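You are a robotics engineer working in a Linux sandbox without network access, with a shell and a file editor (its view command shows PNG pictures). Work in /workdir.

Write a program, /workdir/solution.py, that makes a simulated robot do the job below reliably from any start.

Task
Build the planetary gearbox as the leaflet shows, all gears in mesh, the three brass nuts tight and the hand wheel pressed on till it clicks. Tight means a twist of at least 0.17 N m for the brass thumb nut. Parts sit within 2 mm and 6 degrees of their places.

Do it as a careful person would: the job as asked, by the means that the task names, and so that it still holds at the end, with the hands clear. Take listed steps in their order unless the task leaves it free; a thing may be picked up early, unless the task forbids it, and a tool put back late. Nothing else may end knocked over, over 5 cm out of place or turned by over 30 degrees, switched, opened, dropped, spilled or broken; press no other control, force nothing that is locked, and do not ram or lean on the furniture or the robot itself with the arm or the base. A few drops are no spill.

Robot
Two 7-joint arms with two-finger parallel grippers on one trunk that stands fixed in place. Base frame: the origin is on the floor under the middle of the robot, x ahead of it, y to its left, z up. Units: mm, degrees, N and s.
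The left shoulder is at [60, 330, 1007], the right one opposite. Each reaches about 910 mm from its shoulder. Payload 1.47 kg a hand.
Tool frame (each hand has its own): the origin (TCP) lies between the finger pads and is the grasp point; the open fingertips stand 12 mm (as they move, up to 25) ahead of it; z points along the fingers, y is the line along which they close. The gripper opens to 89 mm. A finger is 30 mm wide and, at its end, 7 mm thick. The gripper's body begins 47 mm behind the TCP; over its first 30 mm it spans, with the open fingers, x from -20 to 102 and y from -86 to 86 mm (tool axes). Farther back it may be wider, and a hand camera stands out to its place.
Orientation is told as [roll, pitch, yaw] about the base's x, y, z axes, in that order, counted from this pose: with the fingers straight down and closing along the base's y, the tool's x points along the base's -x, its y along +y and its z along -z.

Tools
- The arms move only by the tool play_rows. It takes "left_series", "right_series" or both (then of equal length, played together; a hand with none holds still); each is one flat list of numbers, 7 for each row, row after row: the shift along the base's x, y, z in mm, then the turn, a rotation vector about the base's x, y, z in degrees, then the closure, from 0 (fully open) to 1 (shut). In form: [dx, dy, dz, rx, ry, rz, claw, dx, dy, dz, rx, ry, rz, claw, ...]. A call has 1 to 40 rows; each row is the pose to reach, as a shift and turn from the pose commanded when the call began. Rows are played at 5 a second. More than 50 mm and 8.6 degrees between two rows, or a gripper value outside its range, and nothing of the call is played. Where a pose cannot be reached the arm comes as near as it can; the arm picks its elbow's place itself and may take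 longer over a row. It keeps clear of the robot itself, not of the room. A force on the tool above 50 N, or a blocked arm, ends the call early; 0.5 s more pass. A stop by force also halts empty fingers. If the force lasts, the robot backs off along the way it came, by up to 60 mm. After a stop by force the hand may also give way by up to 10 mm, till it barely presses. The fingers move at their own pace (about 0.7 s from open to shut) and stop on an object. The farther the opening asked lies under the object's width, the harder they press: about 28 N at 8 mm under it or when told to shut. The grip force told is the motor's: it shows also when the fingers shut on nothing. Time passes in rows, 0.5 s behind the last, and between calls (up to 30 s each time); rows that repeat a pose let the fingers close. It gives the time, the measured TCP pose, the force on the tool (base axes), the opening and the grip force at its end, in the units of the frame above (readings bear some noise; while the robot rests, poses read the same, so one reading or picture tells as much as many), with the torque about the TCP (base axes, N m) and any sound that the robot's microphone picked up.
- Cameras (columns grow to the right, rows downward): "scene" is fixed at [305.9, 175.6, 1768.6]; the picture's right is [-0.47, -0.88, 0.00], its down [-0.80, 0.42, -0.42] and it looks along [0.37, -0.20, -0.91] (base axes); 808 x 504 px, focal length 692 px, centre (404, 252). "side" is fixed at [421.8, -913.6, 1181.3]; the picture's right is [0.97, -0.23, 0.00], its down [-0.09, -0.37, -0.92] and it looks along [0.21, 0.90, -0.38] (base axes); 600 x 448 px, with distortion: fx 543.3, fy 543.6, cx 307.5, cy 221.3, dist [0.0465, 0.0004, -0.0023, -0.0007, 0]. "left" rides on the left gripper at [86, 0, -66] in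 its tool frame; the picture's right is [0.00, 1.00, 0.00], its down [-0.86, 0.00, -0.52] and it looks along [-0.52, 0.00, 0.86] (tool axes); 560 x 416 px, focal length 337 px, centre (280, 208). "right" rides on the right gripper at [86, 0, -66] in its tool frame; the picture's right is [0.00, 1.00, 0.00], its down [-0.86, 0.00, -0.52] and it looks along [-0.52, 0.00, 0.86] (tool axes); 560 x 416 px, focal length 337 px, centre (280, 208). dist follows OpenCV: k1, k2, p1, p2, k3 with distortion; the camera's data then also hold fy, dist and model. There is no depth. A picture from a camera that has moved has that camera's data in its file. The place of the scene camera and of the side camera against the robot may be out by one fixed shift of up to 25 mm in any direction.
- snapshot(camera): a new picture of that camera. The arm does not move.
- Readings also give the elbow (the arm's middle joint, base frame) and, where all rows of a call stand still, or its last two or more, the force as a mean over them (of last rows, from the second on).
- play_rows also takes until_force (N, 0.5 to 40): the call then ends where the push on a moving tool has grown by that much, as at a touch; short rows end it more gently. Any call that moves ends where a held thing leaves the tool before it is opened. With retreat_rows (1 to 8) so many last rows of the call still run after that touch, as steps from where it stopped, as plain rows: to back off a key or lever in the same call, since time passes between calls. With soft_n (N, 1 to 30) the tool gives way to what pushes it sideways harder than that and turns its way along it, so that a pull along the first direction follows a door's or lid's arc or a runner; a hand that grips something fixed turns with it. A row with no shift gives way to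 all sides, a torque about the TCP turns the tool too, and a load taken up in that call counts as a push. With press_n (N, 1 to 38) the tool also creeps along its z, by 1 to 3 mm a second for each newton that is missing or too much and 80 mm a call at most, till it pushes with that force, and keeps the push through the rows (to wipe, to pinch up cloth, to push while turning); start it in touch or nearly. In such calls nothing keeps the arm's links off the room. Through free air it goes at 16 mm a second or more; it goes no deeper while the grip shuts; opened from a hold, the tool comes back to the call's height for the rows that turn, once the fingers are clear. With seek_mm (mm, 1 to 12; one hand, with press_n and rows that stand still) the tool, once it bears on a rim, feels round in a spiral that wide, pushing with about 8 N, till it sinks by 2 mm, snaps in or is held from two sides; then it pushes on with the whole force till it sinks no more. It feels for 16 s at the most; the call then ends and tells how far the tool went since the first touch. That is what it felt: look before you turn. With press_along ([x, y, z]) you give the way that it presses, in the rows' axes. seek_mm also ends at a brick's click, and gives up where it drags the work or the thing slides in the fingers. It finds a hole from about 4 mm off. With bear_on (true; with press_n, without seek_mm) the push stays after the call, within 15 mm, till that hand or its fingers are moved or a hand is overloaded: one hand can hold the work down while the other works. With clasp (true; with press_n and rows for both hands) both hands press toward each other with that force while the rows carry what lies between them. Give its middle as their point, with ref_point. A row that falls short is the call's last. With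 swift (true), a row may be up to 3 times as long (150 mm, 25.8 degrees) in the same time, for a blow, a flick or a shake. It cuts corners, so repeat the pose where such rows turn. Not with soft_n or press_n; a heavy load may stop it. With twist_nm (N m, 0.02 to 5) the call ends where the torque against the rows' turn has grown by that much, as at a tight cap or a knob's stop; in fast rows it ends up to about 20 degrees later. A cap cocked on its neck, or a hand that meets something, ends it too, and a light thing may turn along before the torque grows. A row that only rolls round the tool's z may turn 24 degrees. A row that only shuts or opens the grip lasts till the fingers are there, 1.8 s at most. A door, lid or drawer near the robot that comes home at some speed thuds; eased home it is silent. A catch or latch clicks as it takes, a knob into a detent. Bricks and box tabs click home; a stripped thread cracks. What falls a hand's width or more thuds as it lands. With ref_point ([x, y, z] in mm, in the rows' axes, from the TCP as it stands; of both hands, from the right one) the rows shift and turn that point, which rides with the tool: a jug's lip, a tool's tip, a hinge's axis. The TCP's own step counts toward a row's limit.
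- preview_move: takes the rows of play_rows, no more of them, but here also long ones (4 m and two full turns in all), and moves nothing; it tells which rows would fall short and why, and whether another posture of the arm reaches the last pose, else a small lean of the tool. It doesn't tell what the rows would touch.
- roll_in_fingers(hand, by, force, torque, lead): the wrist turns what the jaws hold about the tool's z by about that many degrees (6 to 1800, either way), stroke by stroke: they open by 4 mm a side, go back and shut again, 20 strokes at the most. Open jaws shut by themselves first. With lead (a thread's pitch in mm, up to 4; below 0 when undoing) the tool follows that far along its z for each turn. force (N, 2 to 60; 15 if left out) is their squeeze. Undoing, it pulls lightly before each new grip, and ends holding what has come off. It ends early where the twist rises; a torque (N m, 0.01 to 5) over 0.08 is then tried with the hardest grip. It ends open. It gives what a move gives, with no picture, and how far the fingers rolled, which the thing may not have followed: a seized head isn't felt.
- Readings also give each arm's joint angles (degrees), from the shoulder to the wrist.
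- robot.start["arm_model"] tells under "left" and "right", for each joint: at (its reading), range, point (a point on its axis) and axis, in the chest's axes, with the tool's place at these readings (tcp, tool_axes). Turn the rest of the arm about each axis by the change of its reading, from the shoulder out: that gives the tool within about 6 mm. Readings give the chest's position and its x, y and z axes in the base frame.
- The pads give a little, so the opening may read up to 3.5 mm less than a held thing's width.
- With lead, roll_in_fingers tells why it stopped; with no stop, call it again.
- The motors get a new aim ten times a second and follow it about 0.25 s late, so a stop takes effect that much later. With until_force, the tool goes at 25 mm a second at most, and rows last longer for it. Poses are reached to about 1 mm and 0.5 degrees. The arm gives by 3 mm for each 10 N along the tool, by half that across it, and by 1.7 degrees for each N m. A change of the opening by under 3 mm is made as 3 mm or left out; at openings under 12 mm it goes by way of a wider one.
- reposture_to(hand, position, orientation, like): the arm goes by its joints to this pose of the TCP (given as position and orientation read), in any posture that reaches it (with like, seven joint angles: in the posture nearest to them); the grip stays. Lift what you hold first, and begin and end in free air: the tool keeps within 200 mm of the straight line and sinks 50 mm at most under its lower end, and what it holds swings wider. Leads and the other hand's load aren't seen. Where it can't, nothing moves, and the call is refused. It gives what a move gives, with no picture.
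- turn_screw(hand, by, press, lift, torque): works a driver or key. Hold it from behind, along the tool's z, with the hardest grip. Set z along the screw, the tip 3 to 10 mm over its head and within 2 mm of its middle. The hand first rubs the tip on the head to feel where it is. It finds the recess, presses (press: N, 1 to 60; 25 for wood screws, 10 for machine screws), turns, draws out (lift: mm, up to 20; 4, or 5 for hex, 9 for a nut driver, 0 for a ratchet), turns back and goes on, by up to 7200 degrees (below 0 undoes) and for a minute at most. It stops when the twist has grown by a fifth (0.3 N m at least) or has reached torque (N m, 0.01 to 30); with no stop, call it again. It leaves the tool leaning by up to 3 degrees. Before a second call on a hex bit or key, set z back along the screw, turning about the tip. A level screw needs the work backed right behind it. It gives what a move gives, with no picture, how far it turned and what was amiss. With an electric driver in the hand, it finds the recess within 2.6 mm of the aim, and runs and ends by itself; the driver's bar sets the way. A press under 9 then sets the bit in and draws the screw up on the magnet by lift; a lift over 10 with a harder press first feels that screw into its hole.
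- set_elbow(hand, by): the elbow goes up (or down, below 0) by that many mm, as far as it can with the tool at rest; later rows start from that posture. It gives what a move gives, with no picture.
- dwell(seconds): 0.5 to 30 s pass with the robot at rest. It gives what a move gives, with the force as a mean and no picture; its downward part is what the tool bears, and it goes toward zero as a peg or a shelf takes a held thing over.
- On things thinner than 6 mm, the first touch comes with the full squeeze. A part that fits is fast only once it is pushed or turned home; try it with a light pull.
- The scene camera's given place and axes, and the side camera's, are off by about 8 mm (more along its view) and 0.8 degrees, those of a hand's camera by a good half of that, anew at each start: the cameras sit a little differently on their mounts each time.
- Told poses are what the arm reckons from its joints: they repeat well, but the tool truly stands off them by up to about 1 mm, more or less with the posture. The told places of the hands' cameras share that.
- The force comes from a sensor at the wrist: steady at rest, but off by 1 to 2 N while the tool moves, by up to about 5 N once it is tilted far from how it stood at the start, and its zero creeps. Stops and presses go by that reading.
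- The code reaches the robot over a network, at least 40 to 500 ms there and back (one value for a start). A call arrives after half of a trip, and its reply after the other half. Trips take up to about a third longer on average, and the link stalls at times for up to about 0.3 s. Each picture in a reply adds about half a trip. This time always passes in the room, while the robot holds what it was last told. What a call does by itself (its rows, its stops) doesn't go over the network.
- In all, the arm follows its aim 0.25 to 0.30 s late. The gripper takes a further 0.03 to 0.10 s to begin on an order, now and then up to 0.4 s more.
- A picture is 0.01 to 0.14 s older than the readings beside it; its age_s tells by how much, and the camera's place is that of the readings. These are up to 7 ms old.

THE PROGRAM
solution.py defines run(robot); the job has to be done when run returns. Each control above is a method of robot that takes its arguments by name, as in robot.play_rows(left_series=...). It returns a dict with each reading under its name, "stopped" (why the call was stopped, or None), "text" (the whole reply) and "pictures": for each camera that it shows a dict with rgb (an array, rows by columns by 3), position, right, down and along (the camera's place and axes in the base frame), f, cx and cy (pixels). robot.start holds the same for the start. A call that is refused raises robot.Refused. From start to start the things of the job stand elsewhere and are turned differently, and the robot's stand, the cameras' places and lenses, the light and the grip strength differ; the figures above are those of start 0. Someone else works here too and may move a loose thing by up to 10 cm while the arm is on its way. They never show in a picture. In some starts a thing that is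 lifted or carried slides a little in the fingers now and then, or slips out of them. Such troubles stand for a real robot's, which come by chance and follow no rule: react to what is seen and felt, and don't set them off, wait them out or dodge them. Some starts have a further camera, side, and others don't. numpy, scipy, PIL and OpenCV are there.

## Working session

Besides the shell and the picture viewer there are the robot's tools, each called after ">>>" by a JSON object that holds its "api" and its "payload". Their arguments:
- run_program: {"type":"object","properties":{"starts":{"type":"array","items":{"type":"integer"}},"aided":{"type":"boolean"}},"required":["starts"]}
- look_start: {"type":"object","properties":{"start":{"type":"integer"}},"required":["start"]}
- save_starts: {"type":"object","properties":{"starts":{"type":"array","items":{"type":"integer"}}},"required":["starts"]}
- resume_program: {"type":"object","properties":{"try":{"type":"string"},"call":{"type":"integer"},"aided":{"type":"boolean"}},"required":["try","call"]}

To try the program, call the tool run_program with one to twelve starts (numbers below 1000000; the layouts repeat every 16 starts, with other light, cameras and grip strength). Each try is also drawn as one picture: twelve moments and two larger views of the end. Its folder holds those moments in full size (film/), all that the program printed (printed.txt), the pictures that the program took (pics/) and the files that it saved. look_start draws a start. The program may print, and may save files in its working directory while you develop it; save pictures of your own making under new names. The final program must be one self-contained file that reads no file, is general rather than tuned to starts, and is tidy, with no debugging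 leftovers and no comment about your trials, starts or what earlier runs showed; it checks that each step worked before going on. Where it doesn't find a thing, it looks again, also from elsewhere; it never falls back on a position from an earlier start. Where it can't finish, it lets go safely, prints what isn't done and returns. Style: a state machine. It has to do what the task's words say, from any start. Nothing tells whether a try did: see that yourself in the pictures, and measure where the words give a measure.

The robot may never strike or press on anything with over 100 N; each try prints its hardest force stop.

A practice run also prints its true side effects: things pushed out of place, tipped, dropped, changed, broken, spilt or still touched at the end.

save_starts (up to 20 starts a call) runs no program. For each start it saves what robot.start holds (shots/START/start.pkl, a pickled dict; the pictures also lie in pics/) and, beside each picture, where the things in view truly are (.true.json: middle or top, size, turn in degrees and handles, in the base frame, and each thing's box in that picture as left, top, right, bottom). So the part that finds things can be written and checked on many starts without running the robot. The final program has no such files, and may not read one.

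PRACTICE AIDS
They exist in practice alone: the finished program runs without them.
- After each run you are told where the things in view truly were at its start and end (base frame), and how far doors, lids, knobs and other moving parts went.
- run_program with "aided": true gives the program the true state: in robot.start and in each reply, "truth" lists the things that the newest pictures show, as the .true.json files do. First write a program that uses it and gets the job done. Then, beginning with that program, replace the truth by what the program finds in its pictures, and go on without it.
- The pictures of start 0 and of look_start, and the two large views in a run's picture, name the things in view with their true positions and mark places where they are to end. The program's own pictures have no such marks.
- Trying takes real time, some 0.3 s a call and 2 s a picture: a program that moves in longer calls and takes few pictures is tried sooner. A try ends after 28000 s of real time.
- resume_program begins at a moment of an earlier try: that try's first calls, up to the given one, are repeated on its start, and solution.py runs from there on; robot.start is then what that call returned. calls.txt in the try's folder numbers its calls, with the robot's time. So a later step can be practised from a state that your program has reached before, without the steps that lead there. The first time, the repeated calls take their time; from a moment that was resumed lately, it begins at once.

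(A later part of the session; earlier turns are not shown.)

```bash
cd /workdir; cat dev/src/80_skills.py
```

```text
# ---------------------------------------------------------------- handling the parts

HOVER = 5.0
IN_HAND = vec(3, 0.3, 0.4, 0.3, 5, 5)
SLIDING = vec(3, 0.3, 3, 0.3, 8, 8)
PROBES = np.array([(0, 0), (0.9, 0), (-0.9, 0), (0, 0.8), (0, -0.8), (1.8, 0), (-1.8, 0), (0, 0)])
THREAD_PITCH = 1.0
TIGHTENING_TORQUE = 0.26


class Load:
    """A part in a hand, with its pose in the tool frame."""

    def __init__(self, arm, shape, held):
        self.arm = arm
        self.shape = shape
        self.held = self.gripped = held
        self.origin = arm.pose

    @property
    def pose(self):
        return self.arm.pose @ self.held

    @property
    def box(self):
        points = carry(self.held, self.shape.skin)
        return np.array([points.min(0), points.max(0)])

    @property
    def is_there(self):
        return abs(self.arm.gap - GRIPS[self.shape].width) < 3.5

    def sight(self, view):
        """Measure the part's pose in the hand. One view tells its depth poorly, so that is kept unless it has slid."""
        shape, axes, start = self.shape, view.tool[:3, :3], view.tool @ self.gripped

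        def rated(pose, slack):
            pose = fit(shape, pose, [view], slack, (6, 4, 3, 2, 2), basis=axes)
            return support(shape, pose, [view]), pose

        share, pose = rated(start, IN_HAND)
        random, best = np.random.default_rng(0), (share + 0.07, None)
        for attempt in range(40):
            shake = random.normal(size=6) * SLIDING * (1, 0, 1, 0, 1, 1) * min(attempt / 8, 1.6)
            best = max(best, rated(nudged(start, shape.middle(start), axes, shake), SLIDING), key=lambda item: item[0])
            if best[0] > 0.7 - 0.008 * attempt:
                break
        if best[1] is not None:
            share, pose = best
            self.gripped = inverse(view.tool) @ pose
        if share < 0.33:
            raise Trouble(f"the {shape.name} does not show in the hand as it should")
        self.held = inverse(view.tool) @ pose


class Fitter(Worker):
    """Takes parts, sets them down, and fits them to the gearbox."""

    def __init__(self, robot):
        super().__init__(robot)
        self.load = None

    def take(self, plan):
        """Grip a thing as planned, after a last look that it still lies there, and lift it."""
        bench, arm, thing = self.bench, plan.arm, plan.thing
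        shape, grip, held = thing.shape, GRIPS[thing.shape], inverse(plan.tool) @ thing.pose
        self.travel(arm, backed_off(plan.tool, APPROACH), grip.opening)
        match = Match(shape, thing.pose, [self.look(arm)], bench.blockers(thing.middle, thing),
                      vec(3, 3, 0.001, 0.001, 0.001, 4), (6, 4, 3, 2, 2))
        if not match.likely:
            raise Trouble(f"the {shape.name} is no longer where it was")
        tool = match.pose @ inverse(held)
        if not arm.move(tool, stride=4, until_force=8):
            raise Trouble(f"the hand met something on its way to the {shape.name}")
        self.grip(arm, shape, inverse(arm.pose) @ match.pose)
        if thing is not bench.base:
            bench.things.remove(thing)
        if shape is OUTPUT_CARRIER and not bench.loose(STAND):
            bench.add(STAND, level_pose(match.pose))
        arm.shift(UP * (28 if shape is OUTPUT_CARRIER else 14), stride=4)
        self.check_load()
        self.load.sight(arm.look())

    def grip(self, arm, shape, held):
        arm.set_fingers(GRIPS[shape].width - 10)
        self.load = Load(arm, shape, shifted(held, vec(0, -shape.middle(held)[1], 0)))
        self.check_load()

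    def check_load(self):
        if not self.load.is_there:
            raise Trouble(f"the {self.load.shape.name} is not in the hand")

    def bring(self, goal):
        load = self.load
        self.travel(load.arm, goal, load=load.box, without=self.bench.base if load.shape is BASE else None)
        self.check_load()

    def let_go(self):
        """Open the fingers and draw them off the part."""
        arm, shape = self.load.arm, self.load.shape
        arm.set_fingers(GRIPS[shape].opening)
        self.load = None
        arm.move(backed_off(arm.aim, APPROACH), stride=8)

    def set_down(self, rest):
        """Lower the load until it rests on the bench, let go, and note where it lies."""
        bench, arm, shape = self.bench, self.load.arm, self.load.shape
        self.bring(shifted(rest, UP * 12))
        arm.move(shifted(rest, -UP * 3), stride=1.5, until_force=3)
        pose = self.load.pose
        if tilt_of(pose) < GRIPS[shape].topples + 6:
            pose = frame(shape.middle(pose), join(heading_of(pose)))
            pose[2, 3] = bench.floor(pose[:3, 3])
        if shape is BASE:
            bench.base.pose = pose
        else:
            bench.add(shape, pose)
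        self.let_go()

    def free_hands(self):
        """Set down what is held, and take the hands up."""
        load = self.load
        if load and load.is_there:
            load.arm.shift(UP * 10, stride=2)
            thing, rest = Thing(load.shape, load.pose), None
            if load.shape is not BASE:
                tilts = range(0, GRIPS[load.shape].topples + 1, 5)
                rest = best_rest(self.bench, load.arm, load.shape, tilts, spots_for(self.bench, load.arm, thing), load.held)
            self.set_down(rest[1]["rest"] if rest else load.origin)
        self.load = None
        for arm in self.arms:
            arm.aim = arm.pose
            arm.move(arm.within_reach(shifted(arm.aim, UP * max(0, self.bench.level + 110 - arm.aim[2, 3]))), stride=10)

    def sight_gearbox(self, views, others=()):
        """Correct the base's pose by views of all that is built."""
        bench, shape = self.bench, gearbox_shape(self.bench)
        best = (0, bench.base.pose)
        for shift in [0 * UP] + [polar(r, angle) for r in (4, 8, 13) for angle in range(0, 360, 240 // r)]:
            pose = fit(shape, shifted(bench.base.pose, shift), views, vec(4, 4, 2, 0.001, 0.001, 3),
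                       (6, 4, 3, 2, 2), others)
            best = max(best, (support(shape, pose, views, others), pose), key=lambda item: item[0])
            if best[0] > 0.55:
                break
        if best[0] < 0.4:
            raise Trouble("the gearbox does not show as it should")
        bench.base.pose = level_pose(best[1])

    def trim_arm(self, arm):
        """Make the heights that an arm tells at the gearbox agree with those of the bench."""
        bench = self.bench
        self.sight_gearbox(self.close_views(arm, carry(bench.base.pose, UP * HOUSING_TOP), 180))
        shift = UP * (bench.level - bench.base.pose[2, 3])
        arm.correct(shift)
        bench.base.pose = shifted(bench.base.pose, shift)

    def line_up(self, mouth, over):
        """Bring the load just over a pose on the base, by what the hand's camera sees of both."""
        load, arm, bench = self.load, self.load.arm, self.bench
        for attempt in range(3):
            view = arm.look()
            load.sight(view)
            self.sight_gearbox([view], [(load.shape, load.pose)])
            miss = inverse(bench.base.pose @ mouth) @ load.pose
            if attempt and norm(miss[:2, 3]) < 0.2 + 0.25 * attempt and norm(rotvec_of(miss[:3, :3])) < 1.5:
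                break
            arm.settle(self.tool_for(shifted(mouth, UP * over)))

    def tool_for(self, pose):
        """The tool's pose that has the load in a pose on the base."""
        return self.bench.base.pose @ pose @ inverse(self.load.held)

    def lower(self, step, mouth, seat):
        """Lower the load gently into the mouth and on toward its seat. Gives by how much it stays above that."""
        arm = self.load.arm
        depth = step.entry - step.height
        lag = (arm.aim - arm.pose)[:3, 3] * FLAT
        entered = shifted(self.tool_for(mouth), lag + UP * max(depth - 4, step.short - 0.5))
        home = shifted(self.tool_for(seat), lag + UP * (step.short - 1))
        arm.follow(arm.path(arm.aim, entered, 0.8) + arm.path(entered, home, 1.0, 1.5),
                   until_force=8 if step.shape.radius > STUD_CIRCLE else 4)
        self.check_load()
        return self.load.pose[2, 3] - (self.bench.base.pose @ seat)[2, 3]

    def insert(self, step, seat):
        """Put the load on its seat and let go. Where it lands on a rim or a tooth, try again a little aside."""
        arm, depth = self.load.arm, step.entry - step.height
        mouth = mouth_of(self.bench, step, seat)
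        self.bring(self.tool_for(shifted(mouth, UP * (depth + HOVER + 3))))
        self.line_up(mouth, depth + HOVER)
        sideways = inverse(self.bench.base.pose)[:3, :3] @ arm.pose[:3, :2]
        twists = (0, 7, -7, 14, 0, 7, -7, 0) if step.shape in (MIDDLE_CARRIER, SUN) else (0,) * 8
        for attempt, (aside, twist) in enumerate(zip(PROBES, twists)):
            probe = shifted(mouth, sideways @ aside * FLAT) @ spin(twist)
            if attempt:
                arm.settle(self.tool_for(shifted(probe, UP * min(above + 4, depth + 3))))
            above = self.lower(step, probe, seat)
            if above < max(step.short + 1.5, min(depth - 3.5, 6)):
                self.let_go()
                return
            if step.shape is RING and above < 20:
                break
            arm.shift(UP * 4, stride=2)
        arm.shift(UP * (depth + HOVER - above), stride=2)
        raise Trouble(f"the {step.shape.name} does not go in")

    def view_from_above(self, arm, others=()):
        """A close view straight down the gearbox's axis, which shows best where the parts with play stand."""
        bench = self.bench
        target = bench.base.pose[:3, 3] * FLAT + UP * bench.top
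        cloud = bench.cloud(target, 200)
        poses = [self.overhead(arm, target, distance) for distance in range(165, 260, 15)]
        view = self.look_from(arm, next((pose for pose in poses if bench.clearance(pose, WIDEST, cloud) > 12), poses[-1]))
        self.sight_gearbox([view], others)
        return view

    def sight_floating(self, view):
        """Measure anew how the parts with play stand."""
        bench = self.bench
        for part in floating(bench):
            others = [(thing.shape, thing.pose) for thing, other in zip(bench.gearbox(), [None] + bench.built)
                      if other is not part]
            start = bench.base.pose @ part.pose
            poses = [fit(part.shape, start @ spin(angle), [view], vec(1.5, 1.5, 0.001, 0.001, 0.001, 10),
                         (6, 4, 3, 2, 2), others) for angle in (0, -10, 10)]
            pose = max(poses, key=lambda pose: support(part.shape, pose, [view], others))
            part.pose = level_pose(inverse(bench.base.pose) @ pose)

    def sight_seated(self, arm, step, seat):
        """Look from the side and from above at a part just put in. Gives its best match, and the last view."""
        bench, shape = self.bench, step.shape
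        part = Thing(shape, bench.base.pose @ seat)
        bench.things.append(part)
        try:
            top = carry(part.pose, UP * shape.height)
            views = [self.look_from(arm, min(bench.viewpoints(arm, top, 175), key=lambda pose: (
                angle_between(pose[:3, 2], -UP) + 0.2 * angle_between(pose[:3, 0], arm.aim[:3, 0]))))]
            views.append(self.view_from_above(arm, [(shape, part.pose)]))
        finally:
            bench.things.remove(part)
        others = [(thing.shape, thing.pose) for thing in bench.gearbox()]
        matches = [Match(shape, bench.base.pose @ shifted(seat, UP * rise), views, others,
                         vec(1, 1, 2, 3, 3, 10), (5, 4, 3, 2, 2))
                   for rise in np.arange(0, step.entry - step.height + 2, 2.5)]
        return max(matches, key=lambda match: match.support), views[-1]

    def hover_at(self, arm, tools, opening, over):
        """Bring the empty hand just over the easiest of some tool poses on the base. Gives that pose."""
        bench = self.bench
        cloud = bench.cloud(bench.base.middle, 200)
        rated = [(swivel_of(arm, bench.base.pose @ tool) / 50
                  - min(bench.clearance(shifted(bench.base.pose @ tool, UP * 4), opening, cloud), 3), tool)
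                 for tool in tools if arm.reaches(shifted(bench.base.pose @ tool, UP * over))]
        if not rated:
            raise Trouble(f"the {arm.side} hand does not reach that far")
        tool = min(rated, key=lambda item: item[0])[1]
        self.travel(arm, shifted(bench.base.pose @ tool, UP * over), opening)
        self.sight_gearbox([arm.look()])
        arm.settle(shifted(bench.base.pose @ tool, UP * over))
        return bench.base.pose @ tool

    def true_up(self, planet):
        """Pinch a planet where it should stand: the pads draw it round the axis and square its teeth."""
        grip, station = GRIPS[PLANET], bearing_of(planet.pose[:3, 3])
        station -= wrap(station, 120)
        seat = turned_seats(PLANET, polar(PIN_CIRCLE, station, planet.pose[2, 3]))[0]
        tools = [seat @ grip.tool(station - TOOTH_PITCH / 2 + angle, 0, 0, grip.depth - 1) for angle in (0, 180)]
        arm = self.nearest_arm(carry(self.bench.base.pose, seat[:3, 3]))
        tool = self.hover_at(arm, tools, grip.opening, 14)
        if arm.shift(UP * (tool - arm.pose)[2, 3], stride=2, until_force=4):
            arm.set_fingers(grip.width - 3)
            arm.set_fingers(grip.opening)
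        arm.shift(UP * APPROACH, stride=8)
        self.sight_floating(self.view_from_above(arm))

    def push(self, step, seat, rise):
        """Push a part toward its seat with the fingertips. Gives by how much it stays above it."""
        top = GRIPS[step.shape].band[1] + fingertip(step.push_with)
        tools = [frame(carry(seat, UP * top), tool_axes(heading)) for heading in range(0, 360, 15)]
        arm = self.nearest_arm(carry(self.bench.base.pose, seat[:3, 3]))
        tool = self.hover_at(arm, tools, step.push_with, rise + 8)
        arm.shift(-UP * (rise + 14), stride=1, until_force=10)
        above = arm.pose[2, 3] - tool[2, 3]
        arm.shift(UP * APPROACH, stride=8)
        return above

    def start_nut(self, step, seat):
        """Set the held nut on its stud and give it its first half turn."""
        arm = self.load.arm
        self.bring(self.tool_for(shifted(seat, UP * (HOVER + 5))))
        self.line_up(seat, HOVER + 2)
        arm.shift(-UP * (HOVER + 7), stride=0.6, until_force=3)
        self.check_load()
        axis = frame(self.load.pose[:3, 3])
        angle = wrap(bearing_of(arm.pose[:3, 0]) - arm.azimuth(axis[:3, 3])) + 110
        turns = [axis @ spin(-k) @ inverse(axis) @ arm.aim for k in np.arange(8, angle, 8)]
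        arm.play(turns, press_n=4)
        arm.unload()
        self.let_go()

    def tighten(self, nut):
        """Run a nut down its stud and twist it tight. Tells whether it came tight."""
        grip = GRIPS[NUT]
        arm = self.nearest_arm(carry(self.bench.base.pose, nut.pose[:3, 3]))
        tools = [nut.pose @ grip.tool(angle, 0, 0, grip.depth) for angle in grip.angles]
        tool = self.hover_at(arm, tools, grip.opening, 12)
        arm.shift(UP * (tool - arm.pose)[2, 3], stride=2, until_force=4)
        for _ in range(4):
            reply = arm.took(self.robot.roll_in_fingers(hand=arm.side, by=1800, torque=TIGHTENING_TORQUE,
                                                        lead=THREAD_PITCH))
            arm.opening = arm.gap
            if reply["stopped"]:
                break
        arm.shift(UP * APPROACH, stride=8)
        return bool(reply["stopped"])

    def press_wheel(self, wheel):
        """Press the wheel down its shaft with shut fingers. Tells whether it clicked."""
        arm = self.nearest_arm(self.bench.base.middle)
        tools = [frame(carry(wheel.pose, UP * (WHEEL.height + FINGERS_SHUT)), tool_axes(heading))
                 for heading in range(0, 360, 15)]
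        self.hover_at(arm, tools, 0, 12)
        arm.shift(-UP * 22, stride=1, until_force=4)
        way = unit(-UP - 0.15 * unit((arm.pose[:3, 3] - arm.shoulder) * FLAT))
        clicked = False
        for force in (15, 27, 38):
            arm.play([arm.aim] * 8, press_n=force, press_along=way.tolist())
            clicked = "click" in arm.reply["text"]
            if clicked:
                break
        arm.shift(UP * 60, stride=8)
        return clicked
```

```bash
cd /workdir; cat dev/src/90_job.py dev/src/75_gearbox.py
```

```text
# ---------------------------------------------------------------- the job, as a state machine

MESH_TOLERANCE = 0.8
MOST_TROUBLES = 8
MOST_STATES = 60


class Job(Fitter):
    """Each state is a method that does its work and returns the next state."""

    def __init__(self, robot):
        super().__init__(robot)
        self.base_placed = False
        self.part = self.plan = None
        self.keep_off = []
        self.undone = []
        self.troubles = self.states = self.searches = self.pushes = 0

    @property
    def step(self):
        return STEPS[len(self.bench.built)]

    def run(self):
        state = self.start
        while state:
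            self.states += 1
            try:
                state = state()
            except (Trouble, self.robot.Refused) as trouble:
                print(f"{state.__name__}: {trouble}")
                self.troubles += 1
                state = self.recover if state != self.finish else None
            if state and (self.troubles > MOST_TROUBLES or self.states > MOST_STATES):
                self.troubles = self.states = 0
                state = self.finish

    def progress(self):
        self.troubles = self.states = self.searches = self.pushes = 0

    def start(self):
        self.set_up()
        self.progress()
        return self.make_room

    def make_room(self):
        """The base stands too far off to be worked on from above; clear a nearer place for it."""
        places = work_places(self.bench, self.arms)
        if not places:
            raise Trouble("there is no place to work on the base")
        self.keep_off = [Thing(BASE, places[0][0])]
        if not places[0][1]:
            return self.shift_base
        self.part = self.find(places[0][1][0])
        return self.plan_move if self.part else self.make_room

    def shift_base(self):
        bench, place = self.bench, self.keep_off[0].pose
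        self.look_around(place[:3, 3])
        if things_in_way(bench, place):
            return self.make_room
        plan = plan_shifting_base(bench, self.arms, place)
        if plan is None:
            raise Trouble("there is no way to take the base")
        self.take(plan)
        self.set_down(plan.rest)
        for arm in sorted(self.arms, key=lambda arm: arm is not plan.arm):
            self.trim_arm(arm)
        self.base_placed, self.keep_off = True, []
        self.progress()
        return self.choose

    def find(self, thing):
        """The thing as it lies now; if it has gone, the bench around is looked over."""
        found = self.inspect(thing)
        if found is None:
            self.look_around(thing.middle)
        return found

    def choose(self):
        """Find a part for the next step, and a way to get it to its seat."""
        bench = self.bench
        if not self.base_placed:
            return self.make_room
        if len(bench.built) == len(STEPS):
            return self.finish
        parts = bench.loose(self.step.shape)
        if not parts:
            return self.search
        self.part = self.find(min(parts, key=lambda part: norm(part.middle - bench.base.middle) + 200 * part.doubt))
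        if self.part is None:
            return self.choose
        self.plan = plan_fitting(bench, self.arms, self.part, self.step)
        return self.fetch if self.plan else self.plan_move

    def search(self):
        """Look the whole bench over again, each time from other places."""
        self.searches += 1
        if self.searches > 3:
            return self.finish
        shift = (-55, 50, -100)[self.searches - 1]
        update(self.bench, [view for arm in self.arms for view in self.survey_views(arm, shift)])
        return self.choose

    def plan_move(self):
        """Plan to set the part down where it is easier to take, or else to get a neighbour out of its way."""
        bench = self.bench
        self.plan = plan_moving(bench, self.arms, self.part, self.keep_off)
        if self.plan:
            return self.move_part
        neighbours = sorted((thing for thing in bench.things if thing.shape in GRIPS and thing is not self.part),
                            key=lambda thing: norm(thing.middle - self.part.middle) - thing.shape.radius)
        for neighbour in neighbours[:3]:
            neighbour = neighbour in bench.things and self.find(neighbour)
            self.plan = neighbour and plan_moving(bench, self.arms, neighbour,
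                                                  self.keep_off + [Thing(self.part.shape, self.part.pose, 60)])
            if self.plan:
                return self.move_part
        raise Trouble(f"there is no way to take the {self.part.shape.name}")

    def move_part(self):
        self.take(self.plan)
        self.set_down(self.plan.rest)
        return self.choose

    def fetch(self):
        self.take(self.plan)
        return self.fit_part

    def fit_part(self):
        if self.step.shape is NUT:
            self.start_nut(self.step, self.plan.seat)
        else:
            self.insert(self.step, self.plan.seat)
        return self.check

    def check(self):
        """See that the part sits in its place; push it if it stands proud, take it again if it lies wrong."""
        bench, step, seat = self.bench, self.step, self.plan.seat
        match, view = self.sight_seated(self.plan.arm, step, seat)
        pose = inverse(bench.base.pose) @ match.pose
        rise = pose[2, 3] - step.height
        if match.support < 0.45 or tilt_of(pose) > 8 or norm((pose - seat)[:2, 3]) > 4:
            raise Trouble(f"the {step.shape.name} is not in its place")
        if rise > (1.2 if step.short else 2.2) and step.shape not in (NUT, WHEEL):
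            if self.push(step, seat, rise) > 1.5:
                raise Trouble(f"the {step.shape.name} stands proud")
        pose[2, 3] = step.height
        bench.built.append(Thing(step.shape, level_pose(pose)))
        self.sight_floating(view)
        self.progress()
        if step.shape is PLANET and len(top_stage(bench)[1]) == 3:
            return self.mesh_planets
        return {NUT: self.tighten_nut, WHEEL: self.press}.get(step.shape, self.choose)

    def mesh_planets(self):
        """Set the three planets so that the ring can drop over them."""
        planets = top_stage(self.bench)[1]
        for _ in range(6):
            if max(map(clash_with_ring, planets)) < MESH_TOLERANCE:
                break
            self.true_up(max(planets, key=off_station))
        return self.choose

    def tighten_nut(self):
        if not self.tighten(self.bench.built[-1]):
            self.undone.append("a nut is not tight")
        return self.choose

    def press(self):
        if not self.press_wheel(self.bench.built[-1]):
            self.undone.append("the hand wheel has not clicked")
        return self.choose

    def recover(self):
        """Free the hands, see how things lie, and take the step up again."""
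        if self.bench is None or not self.bench.things and not self.bench.built:
            return self.start
        places = [arm.pose[:3, 3] * FLAT + UP * self.bench.level for arm in self.arms
                  if norm(arm.aim[:3, 3] - arm.rest_pose()[:3, 3]) > 30]
        self.free_hands()
        for place in places:
            self.look_around(place)
        if self.base_placed and self.step.shape is RING:
            self.sight_floating(self.view_from_above(self.nearest_arm(self.bench.base.middle)))
            return self.mesh_planets
        return self.choose

    def finish(self):
        """Let go, take the hands clear, and say what is not done."""
        built = len(self.bench.built) if self.bench else 0
        missing = [f"the {step.shape.name} is not fitted" for step in STEPS[built:]]
        print("Not done: " + "; ".join(self.undone + missing) if self.undone + missing else "The gearbox is built.")
        if self.bench:
            self.free_hands()
            for arm in self.arms:
                self.park(arm)
        return None


def run(robot):
    Job(robot).run()
# ---------------------------------------------------------------- the gearbox, step by step


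class Step:
    """One part of the leaflet. Heights are those of its foot over the base's foot.

    It sits at its height and first meets something at its entry. The fingers let go of it short of its seat
    where they would touch first, and push it home with the opening given. The hand comes with a swivel
    where it has to turn the part.
    """

    def __init__(self, shape, height, entry, short=0.0, push_with=0.0, swivel=0.0):
        self.shape = shape
        self.height = height
        self.entry = entry
        self.short = short
        self.push_with = push_with
        self.swivel = swivel


STEPS = [
    Step(LARGE_BEARING, 29.0, 36.4, short=5.5),
    Step(OUTPUT_CARRIER, 18.7, 37.0, short=1.8),
    *[Step(PLANET, 42.9, 52.7)] * 3,
    Step(RING, 36.4, 85.0, push_with=64),
    Step(MIDDLE_CARRIER, 42.9, 53.9, short=2.0),
    *[Step(PLANET, 60.0, 70.9)] * 3,
    Step(RING, 54.4, 85.0, push_with=64),
    Step(SUN, 60.0, 71.0),
    Step(COVER, 72.4, 109.3, push_with=20),
    Step(SMALL_BEARING, 81.4, 109.3, short=5.0, push_with=12),
    *[Step(NUT, 83.5, 85.0, swivel=115)] * 3,
    Step(SPACER, 88.4, 109.3, push_with=12),
    Step(WHEEL, 98.4, 109.3),
]
CARRIERS = (OUTPUT_CARRIER, MIDDLE_CARRIER)


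def top_stage(bench):
    """The carrier that was put in last, and the planets on it."""
    first = max(k for k, part in enumerate(bench.built) if part.shape in CARRIERS)
    return bench.built[first], [part for part in bench.built[first:] if part.shape is PLANET]


def floating(bench):
    """The built parts that have play and matter to the next step."""
    if bench.fitted(SUN) or not bench.fitted(OUTPUT_CARRIER):
        return bench.fitted(SUN)
    carrier, planets = top_stage(bench)
    return planets if len(planets) == 3 else [carrier] + planets


def seats_for(bench, step):
    """All the poses on the base in which a step's part is in its place.

    The carriers' pins are set in line with the studs; then all planets mesh with a gap toward the axis.
    """
    shape, places, taken = step.shape, [0 * UP], []
    if shape is PLANET:
        places, taken = thirds(PIN_CIRCLE), top_stage(bench)[1]
    elif shape is NUT:
        places, taken = thirds(STUD_CIRCLE), bench.fitted(NUT)
    return [seat for place in places if all(norm((part.pose[:3, 3] - place)[:2]) > 15 for part in taken)
            for seat in turned_seats(shape, place + UP * step.height)]


def turned_seats(shape, place):
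    first = TOOTH_PITCH / 2 if shape is PLANET else 0
    return [frame(place, join(heading)) for heading in np.arange(first, 360, shape.period or 15)]


def mouth_of(bench, step, seat):
    """The seat, shifted and turned to meet the parts below it as they stand now."""
    shape, place, twist = step.shape, seat[:3, 3], 0.0
    if shape is PLANET:
        pins = carry(top_stage(bench)[0].pose, np.array(thirds(PIN_CIRCLE)))
        place = min(pins, key=lambda pin: norm(pin - seat[:3, 3]))
    elif shape in (MIDDLE_CARRIER, SUN):
        planets = top_stage(bench)[1]
        place = np.mean([planet.pose[:3, 3] for planet in planets], 0)
        phases = [2 * bearing_of(planet.pose[:3, 3] - place) - heading_of(planet.pose) + TOOTH_PITCH / 2
                  for planet in planets]
        twist = wrap(phases[0] + np.mean(wrap(np.array(phases) - phases[0], TOOTH_PITCH)), TOOTH_PITCH)
    elif shape in (SMALL_BEARING, SPACER, WHEEL):
        place = bench.fitted(SUN)[0].pose[:3, 3]
    return shifted(seat, (place - seat[:3, 3]) * FLAT) @ spin(twist)


def clash_with_ring(planet):
    """How far a planet's teeth stand from the middle of the gaps of a ring on the studs."""
    place = planet.pose[:3, 3] * FLAT
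    phase = wrap(heading_of(planet.pose) + 2 * bearing_of(place) - TOOTH_PITCH / 2, TOOTH_PITCH)
    return abs(np.radians(phase)) * PIN_CIRCLE / 2 + 0.55 * max(norm(place) - PIN_CIRCLE, -1)


def off_station(planet):
    """How far a planet is shifted round the axis, and its teeth turned, from its seat."""
    aside = wrap(bearing_of(planet.pose[:3, 3]), 120)
    phase = wrap(heading_of(planet.pose) - TOOTH_PITCH / 2, TOOTH_PITCH)
    return np.radians(abs(aside) + abs(phase) / 2) * PIN_CIRCLE


def gearbox_shape(bench):
    """The base with all that is built on it, as one shape."""
    shape = Shape("gearbox", 2 * (bench.top - bench.level))
    for part in [Thing(BASE, np.eye(4))] + bench.built:
        shape.join(part.shape, part.pose)
    return shape


def gaps_to(bench, place):
    """How far each loose thing would be from the base at a place."""
    return np.array([norm(np.maximum(abs(carry(inverse(place), thing.middle)[:2]) - 60, 0)) - thing.shape.radius
                     for thing in bench.things])


def things_in_way(bench, place, gap=15):
    return [thing for thing, room in zip(bench.things, gaps_to(bench, place)) if room < gap]


def work_places(bench, arms):
    """Places for the base at which a hand reaches all studs from straight above, the best first.

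    Each comes with the things that lie in its way.
    """
    rated = []
    for x, y in itertools.product(np.arange(64 - BOARD_HALF[0], 0, 6), np.arange(-BOARD_HALF[1], BOARD_HALF[1], 6) + 64):
        pose = frame(carry(bench.board, vec(x, y, 0)), bench.base.pose[:3, :3])
        spare = [[arm.spare_reach(frame(carry(pose, stud + UP * 120), HANGING)) for stud in thirds(STUD_CIRCLE)]
                 for arm in arms]
        if np.max(spare, 0).min() < 25 or bench.inside(pose[:3, 3]) < 63:
            continue
        crowd = things_in_way(bench, pose, 22)
        cost = sum(25 if thing.shape in GRIPS else 500 for thing in crowd)
        cost += np.clip(40 - gaps_to(bench, pose), 0, 18).sum() / 3
        rated.append((cost - min(np.max(spare, 0).min(), 45) - min(np.min(spare), 20), pose, crowd))
    return [item[1:] for item in sorted(rated, key=lambda item: item[0])]
```

```bash
cd /workdir; cat dev/src/10_geom.py dev/src/40_arm.py dev/src/50_bench.py
```

```text
import functools
import itertools

import cv2
import numpy as np
from scipy.spatial.transform import Rotation

# ---------------------------------------------------------------- geometry
# Lengths are in mm and angles in degrees. A pose is a 4 x 4 matrix.

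norm = np.linalg.norm
UP = np.array([0.0, 0.0, 1.0])
FLAT = np.array([1.0, 1.0, 0.0])
TOOL_AT_REST = np.diag([-1.0, 1.0, -1.0])
HANGING = np.diag([1.0, -1.0, -1.0])


def vec(*values):
    return np.array(values, float)


def unit(v):
    return v / max(norm(v), 1e-9)


def wrap(angle, period=360.0):
    return (angle + period / 2) % period - period / 2


def bearing_of(v):
    return np.degrees(np.arctan2(v[1], v[0]))


def polar(radius, angle, z=0.0):
    return vec(radius * np.cos(np.radians(angle)), radius * np.sin(np.radians(angle)), z)


def turn(rotvec):
    return cv2.Rodrigues(np.radians(np.asarray(rotvec, float)))[0]


def rotvec_of(matrix):
    return Rotation.from_matrix(matrix).as_rotvec(degrees=True)


def frame(place=(0, 0, 0), axes=None):
    pose = np.eye(4)
    pose[:3, 3] = place
    if axes is not None:
        pose[:3, :3] = axes
    return pose


def spin(angle):
    return frame(axes=turn(UP * angle))


def shifted(pose, shift):
    return frame(pose[:3, 3] + shift, pose[:3, :3])


def inverse(pose):
    return frame(-pose[:3, 3] @ pose[:3, :3], pose[:3, :3].T)


def carry(pose, points):
    return points @ pose[:3, :3].T + pose[:3, 3]


def swing_to(axis):
    """The shortest turn, as a rotation vector, that brings the vertical onto an axis."""
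    side = vec(-axis[1], axis[0], 0)
    angle = np.degrees(np.arctan2(norm(side), axis[2]))
    return angle * (unit(side) if norm(side) > 1e-9 else vec(1, 0, 0))


def split(axes):
    """Axes as a heading about the vertical and a swing away from it."""
    swing = swing_to(axes[:, 2])
    return bearing_of((turn(-swing) @ axes)[:, 0]), swing


def join(heading, swing=(0, 0, 0)):
    return turn(swing) @ turn(UP * heading)


def heading_of(pose):
    return split(pose[:3, :3])[0]


def level_pose(pose):
    return frame(pose[:3, 3], join(heading_of(pose)))


def tilt_of(pose):
    return np.degrees(np.arccos(np.clip(pose[2, 2], -1, 1)))


def tool_axes(heading, swing=(0, 0, 0)):
    """Axes of a hand that points down, its camera toward the heading, then swung."""
    return join(heading, swing) @ HANGING


def angle_between(a, b):
    return np.degrees(np.arccos(np.clip(unit(a) @ unit(b), -1, 1)))
# ---------------------------------------------------------------- the arms

WIDEST = 89.0
WRIST_TO_TCP = 247.0
WRIST_OFFSET = 76.0
UPPER_ARM, FOREARM, FOREARM_BEND = 297.7, 351.2, 12.75


class Trouble(Exception):
    """A step did not go as planned."""


class Arm:
    """One arm with its hand and hand camera."""

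    def __init__(self, robot, side):
        self.robot = robot
        self.side = side
        self.sign = 1 if side == "left" else -1
        self.reply = robot.start
        self.shoulder = vec(*robot.start["chest position"]) + robot.start["arm_model"][side]["point"][0]
        self.trim = 0 * UP
        self.aim = self.pose
        self.opening = min(self.gap, WIDEST)
        self.mount = np.eye(4)
        self.camera = inverse(self.pose) @ View(robot.start["pictures"][side]).told

    def reading(self, name):
        return self.reply[f"{self.side}_{name}"]

    @property
    def pose(self):
        axes = Rotation.from_euler("xyz", self.reading("orientation"), degrees=True).as_matrix()
        return frame(self.reading("position") + self.trim, axes @ TOOL_AT_REST)

    @property
    def gap(self):
        return self.reading("finger_gap")

    @property
    def force(self):
        return vec(*self.reading("wrist_force"))

    def azimuth(self, place):
        return bearing_of(place - self.shoulder)

    def spare_reach(self, tool):
        wrist = tool[:3, 3] - WRIST_TO_TCP * tool[:3, 2] - self.shoulder
        along = wrist @ tool[:3, 2]
        return UPPER_ARM + FOREARM - np.hypot(along, norm(wrist - along * tool[:3, 2]) - WRIST_OFFSET)

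    def reaches(self, tool, spare=10.0, roll=148.0):
        """Whether the arm takes this pose with its elbow up and its wrist clear of its limits."""
        if self.spare_reach(tool) < spare:
            return False
        z = tool[:3, 2]
        flange = tool[:3, 3] - WRIST_TO_TCP * z - self.shoulder
        forearm = unit(flange)
        for _ in range(3):
            wrist = flange - WRIST_OFFSET * unit(forearm - (forearm @ z) * z)
            cosine = (wrist @ wrist + FOREARM ** 2 - UPPER_ARM ** 2) / (2 * norm(wrist) * FOREARM)
            droop = np.degrees(np.arccos(np.clip(cosine, -1, 1))) + FOREARM_BEND
            forearm = turn(unit(np.cross(UP, wrist)) * droop) @ unit(wrist)
        return (norm(wrist[:2]) > 230 and cosine < 0.995 and 22 < angle_between(forearm, z) < 150
                and angle_between(forearm - (forearm @ z) * z, tool[:3, 0]) < roll)

    def correct(self, shift):
        """From now on, take the told poses to be out by a further shift."""
        self.trim = self.trim + shift
        self.aim = shifted(self.aim, shift)

    def took(self, reply):
        """Keep the reply of a call that leaves the commanded pose where the tool stands."""
        self.reply = reply
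        self.aim = self.pose
        return reply

    def play(self, poses, opening=None, **options):
        """Play the poses as rows. Tells whether the last one was reached."""
        self.opening = self.opening if opening is None else float(np.clip(opening, 0, WIDEST))
        rows = [float(value) for pose in poses for value in (
            *(pose[:3, 3] - self.aim[:3, 3]), *rotvec_of(pose[:3, :3] @ self.aim[:3, :3].T),
            1 - self.opening / WIDEST)]
        self.took(self.robot.play_rows(**{self.side + "_series": rows}, **options))
        miss = inverse(self.pose) @ poses[-1]
        arrived = (not self.reply["stopped"] and "press_n" not in options
                   and norm(miss[:3, 3]) < 6 and norm(rotvec_of(miss[:3, :3])) < 2.5)
        if arrived and (norm(miss[:3, 3]) < 2 or norm(self.force) > 2.5):
            self.aim = poses[-1]
        return arrived

    def path(self, start, goal, stride=45.0, twist=8.0):
        """Poses along a straight line that turn the hand the way its wrist allows."""
        ends = []
        for pose in (start, goal):
            heading, swing = split(pose[:3, :3] @ HANGING)
            azimuth = self.azimuth(pose[:3, 3])
            ends.append(np.r_[pose[:3, 3], azimuth + wrap(heading - azimuth), swing])
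        change = ends[1] - ends[0]
        count = int(np.ceil(max(1, norm(change[:3]) / stride, (abs(change[3]) + norm(change[4:])) / twist)))
        steps = [ends[0] + change * k / count for k in range(1, count + 1)]
        return [frame(step[:3], tool_axes(step[3], step[4:])) for step in steps]

    def follow(self, poses, opening=None, **options):
        return all(self.play(poses[k:k + 40], opening, **options) for k in range(0, len(poses), 40))

    def move(self, goal, opening=None, stride=45.0, **options):
        return self.follow(self.path(self.aim, goal, stride), opening, **options)

    def shift(self, shift, stride=45.0, **options):
        return self.move(shifted(self.aim, shift), stride=stride, **options)

    def set_fingers(self, opening):
        self.play([self.aim] * 2, opening)

    def within_reach(self, tool):
        """The pose, drawn toward the shoulder as far as it has to be."""
        while self.spare_reach(tool) < 8:
            tool = shifted(tool, -3 * unit((tool[:3, 3] - self.shoulder) * FLAT))
        return tool

    def unload(self):
        """Rise until the hand no longer presses."""
        for _ in range(4):
            if self.force[2] < 2:
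                break
            self.play([shifted(self.aim, UP * self.force[2] * 0.65)])
        self.aim = self.pose

    def settle(self, goal, radius=1.5):
        """Circle in on a pose, which frees the joints of their friction, until the tool is truly there."""
        aim = goal
        for _ in range(2):
            swirl = [shifted(aim, polar(radius, 72 * k) * (1 - k / 12)) for k in range(13)]
            self.follow(self.path(self.aim, aim, 4.0) + swirl)
            miss = goal[:3, 3] - self.pose[:3, 3]
            if norm(miss[:2]) < 0.4 and abs(miss[2]) < 1.2:
                break
            aim = shifted(aim, np.clip(0.8 * miss, -3, 3))

    def raise_elbow(self):
        if abs(self.reading("joint angles")[2]) > 25:
            self.reply = self.robot.set_elbow(hand=self.side, by=150)

    def rest_pose(self):
        place = self.shoulder + polar(450, 20 * self.sign, -10)
        return frame(place, tool_axes(self.azimuth(place)))

    def reposture(self):
        """Go by the joints to the rest pose, with the elbow up and the wrist in the middle of its range."""
        pose = self.rest_pose()
        orientation = Rotation.from_matrix(pose[:3, :3] @ TOOL_AT_REST).as_euler("xyz", degrees=True)
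        self.took(self.robot.reposture_to(hand=self.side, position=pose[:3, 3].tolist(),
                                          orientation=orientation.tolist(), like=[-20, -10, 0, 120, 0, 68, 0]))

    def look(self):
        picture = self.robot.snapshot(camera=self.side)["pictures"][self.side]
        return View(dict(picture, position=picture["position"] + self.trim), self.mount, self.pose, self.gap)

    def viewpoint(self, target, distance, heading, swing=(0, 0, 0)):
        """The hand's pose that has the target in the middle of its camera's picture."""
        axes = tool_axes(heading, swing)
        return frame(target - axes @ carry(self.camera, UP * distance), axes)

    def lean(self, place, angle):
        """The swing that lets the fingers point away from the shoulder, which adds reach."""
        return angle * np.cross(unit((place - self.shoulder) * FLAT), UP)
# ---------------------------------------------------------------- what lies on the bench

HOUSING_TOP = 36.4
COUNTS = {PLANET: 6, RING: 2, NUT: 3}
STALE = 1.5
BOX_ALLOWANCE = vec(0.8, 0.8, 1, 1, 2, 2, 2.5, 2.5, 2.5, 2.5, 2.5, 2.5, 3, 8, 6)
BOX_CORNERS = np.array(list(itertools.product((0.0, 1.0), repeat=3)))


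def box_corners(pose, boxes):
    return carry(pose, boxes[..., :1, :] + BOX_CORNERS * (boxes[..., 1:, :] - boxes[..., :1, :]))


def lowest_of_hand(tool, gap):
    return (box_corners(tool, gripper_boxes(round(gap)))[..., 2].min(1) - BOX_ALLOWANCE).min()


class Thing:
    """A part, or some other thing, where it was last seen; doubt is how far off that may be."""

    def __init__(self, shape, pose, doubt=0.0):
        self.shape = shape
        self.pose = pose
        self.doubt = doubt

    @property
    def middle(self):
        return self.shape.middle(self.pose)


class Bench:
    """The board, the loose things on and around it, and the parts built on the base, in the base's frame."""

    def __init__(self, board):
        self.board = board
        self.leaflet = None
        self.table = np.array([-BOARD_HALF - 10, BOARD_HALF + (110, 10)])
        self.base = None
        self.built = []
        self.things = []

    @property
    def level(self):
        return self.board[2, 3]

    def follow_base(self, pose):
        """Correct where the whole bench stands, now that the base's pose is better known."""
        shift = pose[:3, 3] - self.base.pose[:3, 3]
        self.board, self.leaflet = shifted(self.board, shift), shifted(self.leaflet, shift)
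        self.base.pose = level_pose(pose)

    def inside(self, points):
        """How far points lie inside the board's outline."""
        return (BOARD_HALF - abs(carry(inverse(self.board), points)[..., :2])).min(-1)

    def on_table(self, points):
        """How far points lie inside the part of the table that is looked over."""
        local = carry(inverse(self.board), points)[..., :2]
        return np.minimum(local - self.table[0], self.table[1] - local).min(-1)

    def floor(self, points):
        return np.where(self.inside(points) > 0, self.level, self.level - BOARD_THICKNESS)

    def levels(self, middles, radius):
        """The heights on which a part's lowest point may rest, each with the middles for which it can."""
        inside = self.inside(middles)
        levels = [(self.level, inside > -3), (self.level - BOARD_THICKNESS, inside < 0.6 * radius)]
        if self.base:
            over = abs(carry(inverse(self.base.pose), middles)[:, :2]).max(1) < 65
            levels += [(z, over) for z in np.arange(self.level + 10, self.top + 5, 6.5)]
        return [(level, where) for level, where in levels if where.any()]

    def gearbox(self):
        return [self.base] + [Thing(part.shape, self.base.pose @ part.pose) for part in self.built]

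    def fitted(self, shape):
        return [part for part in self.built if part.shape is shape]

    @property
    def top(self):
        """The height of the gearbox's top, not counting the studs and the shaft."""
        heights = [part.pose[2, 3] + part.shape.height for part in self.built if part.shape is not SUN]
        return self.level + max(heights + [HOUSING_TOP])

    def loose(self, shape):
        return [thing for thing in self.things if thing.shape is shape]

    def add(self, shape, pose):
        """Note a part; if that makes one too many of its kind, the one noted longest ago has been moved."""
        same = self.loose(shape)
        if same and len(same) + len(self.fitted(shape)) >= COUNTS.get(shape, 1):
            same[0].doubt = STALE
        self.things.append(Thing(shape, pose))
        return self.things[-1]

    def overlaps(self, shape, pose):
        """Whether a part in this pose would take the place of something known."""
        return any(norm(thing.middle - shape.middle(pose)) < 0.5 * min(thing.shape.radius, shape.radius)
                   for thing in self.around() if thing.shape in GRIPS)

    def around(self, without=None):
        return [thing for thing in self.gearbox() + self.things if thing is not without]

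    def blockers(self, place, without=None):
        """What may hide something at a place, as (shape, pose)."""
        return [(thing.shape, thing.pose) for thing in self.around(without)
                if thing.doubt < 1 and norm((thing.middle - place)[:2]) < 70 + thing.shape.radius]

    def cloud(self, place, reach, without=None):
        """Points on everything near a place, each with its doubt as a fourth column."""
        clouds = []
        for thing in [Thing(BOARD, self.board), Thing(LEAFLET, self.leaflet, 4.0)] + self.around(without):
            points = carry(thing.pose, thing.shape.skin)
            clouds.append(np.c_[points, np.full(len(points), thing.doubt)])
        cloud = np.vstack(clouds)
        return cloud[norm(cloud[:, :2] - place[:2], axis=1) < reach]

    def clearance(self, tool, gap, cloud, load=None):
        """How much more room than it needs the hand has, with a box for its load if it has one."""
        boxes, allowance = gripper_boxes(round(gap)), BOX_ALLOWANCE
        if load is not None:
            boxes, allowance = np.vstack([boxes, load[None]]), np.r_[allowance, 1.0]
        corners = box_corners(tool, boxes)
        room = ((corners[..., 2] - self.floor(corners)).min(1) - allowance).min()
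        cloud = cloud[cloud[:, 2] > corners[..., 2].min() - 25]
        if room > 0 and len(cloud):
            points = carry(inverse(tool), cloud[:, :3]).astype(np.float32)
            for (low, high), needed in zip(boxes.astype(np.float32), allowance):
                outside = np.maximum(np.maximum(low - points, points - high), 0)
                room = min(room, (np.sqrt((outside * outside).sum(1)) - cloud[:, 3]).min() - needed)
        return room

    def route(self, arm, goal, gap, load=None, without=None):
        """Poses that lift the hand, take it across no higher than it has to be, and lower it on the goal."""
        margin, least = (15, 55) if load is None else (9, 18)
        line = [arm.aim] + arm.path(arm.aim, goal, 22.0)
        cloud = self.cloud((arm.aim[:3, 3] + goal[:3, 3]) / 2, norm((goal - arm.aim)[:2, 3]) / 2 + 170, without)
        depth = gripper_boxes(round(gap))[0] if load is None else load
        lifts = []
        for pose in line:
            near = cloud[norm(cloud[:, :2] - pose[:2, 3], axis=1) < 150]
            bottom = box_corners(pose, depth)[:, 2].min()
            lift = max(0, self.level + least - bottom)
            while lift < 200 and self.clearance(arm.within_reach(shifted(pose, UP * lift)), gap, near, load) < margin:
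                lift += 10
            lifts.append(lift)
        spacing = abs(np.arange(len(line))[:, None] - np.arange(len(line)))
        lifts = (np.array(lifts) - 12 * np.maximum(spacing - 2, 0)).max(1)
        raised = [arm.within_reach(shifted(pose, UP * lift)) for pose, lift in zip(line, lifts)]
        corners = [arm.aim] + raised + [goal]
        return [pose for a, b in zip(corners, corners[1:]) for pose in arm.path(a, b, 30.0, 8.3)]

    def viewpoints(self, arm, target, distance):
        """Poses, one for each side it can be seen from, in which the open hand looks at a target."""
        cloud, poses = self.cloud(target, 220), []
        for side in range(-135, 136, 45):
            for farther, lean in sorted(itertools.product((0, 25, 50, 80), range(0, 41, 5)), key=sum):
                pose = arm.viewpoint(target, distance + farther, arm.azimuth(target) + side, arm.lean(target, lean))
                if arm.reaches(pose) and self.clearance(pose, WIDEST, cloud) > 12:
                    poses.append(pose)
                    break
        return poses

    def free_spots(self, arm, part, keep_off=()):
        """Places within easy reach of an arm where a part can be set down, the best first."""
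        grid = np.array([(x, y, 0.0) for x in np.arange(35 - BOARD_HALF[0], BOARD_HALF[0], 12)
                         for y in np.arange(-BOARD_HALF[1] - 130, BOARD_HALF[1] + 131, 12)])
        spots = carry(self.board, grid)
        spots[:, 2] = self.floor(spots)
        spots = spots[norm((spots - arm.shoulder)[:, :2], axis=1) < 680]
        inside = self.inside(spots)
        room = np.minimum(np.where(inside > 0, inside + 8, -inside), self.on_table(spots) - 15)
        for thing in self.around(part) + list(keep_off):
            away = norm((spots - thing.pose[:3, 3])[:, :2], axis=1) - thing.shape.radius - thing.doubt
            room = np.minimum(room, away - (12 if thing.shape is BASE else 0))
        room -= part.shape.radius
        merit = np.minimum(room, 35) - 0.03 * norm(spots - part.middle, axis=1) - 8 * (spots[:, 2] < self.level - 1)
        chosen = []
        for k in np.argsort(-merit):
            if room[k] > 4 and len(chosen) < 3 and all(norm(spots[k] - spot) > 40 for spot in chosen):
                chosen.append(spots[k])
        return chosen
```

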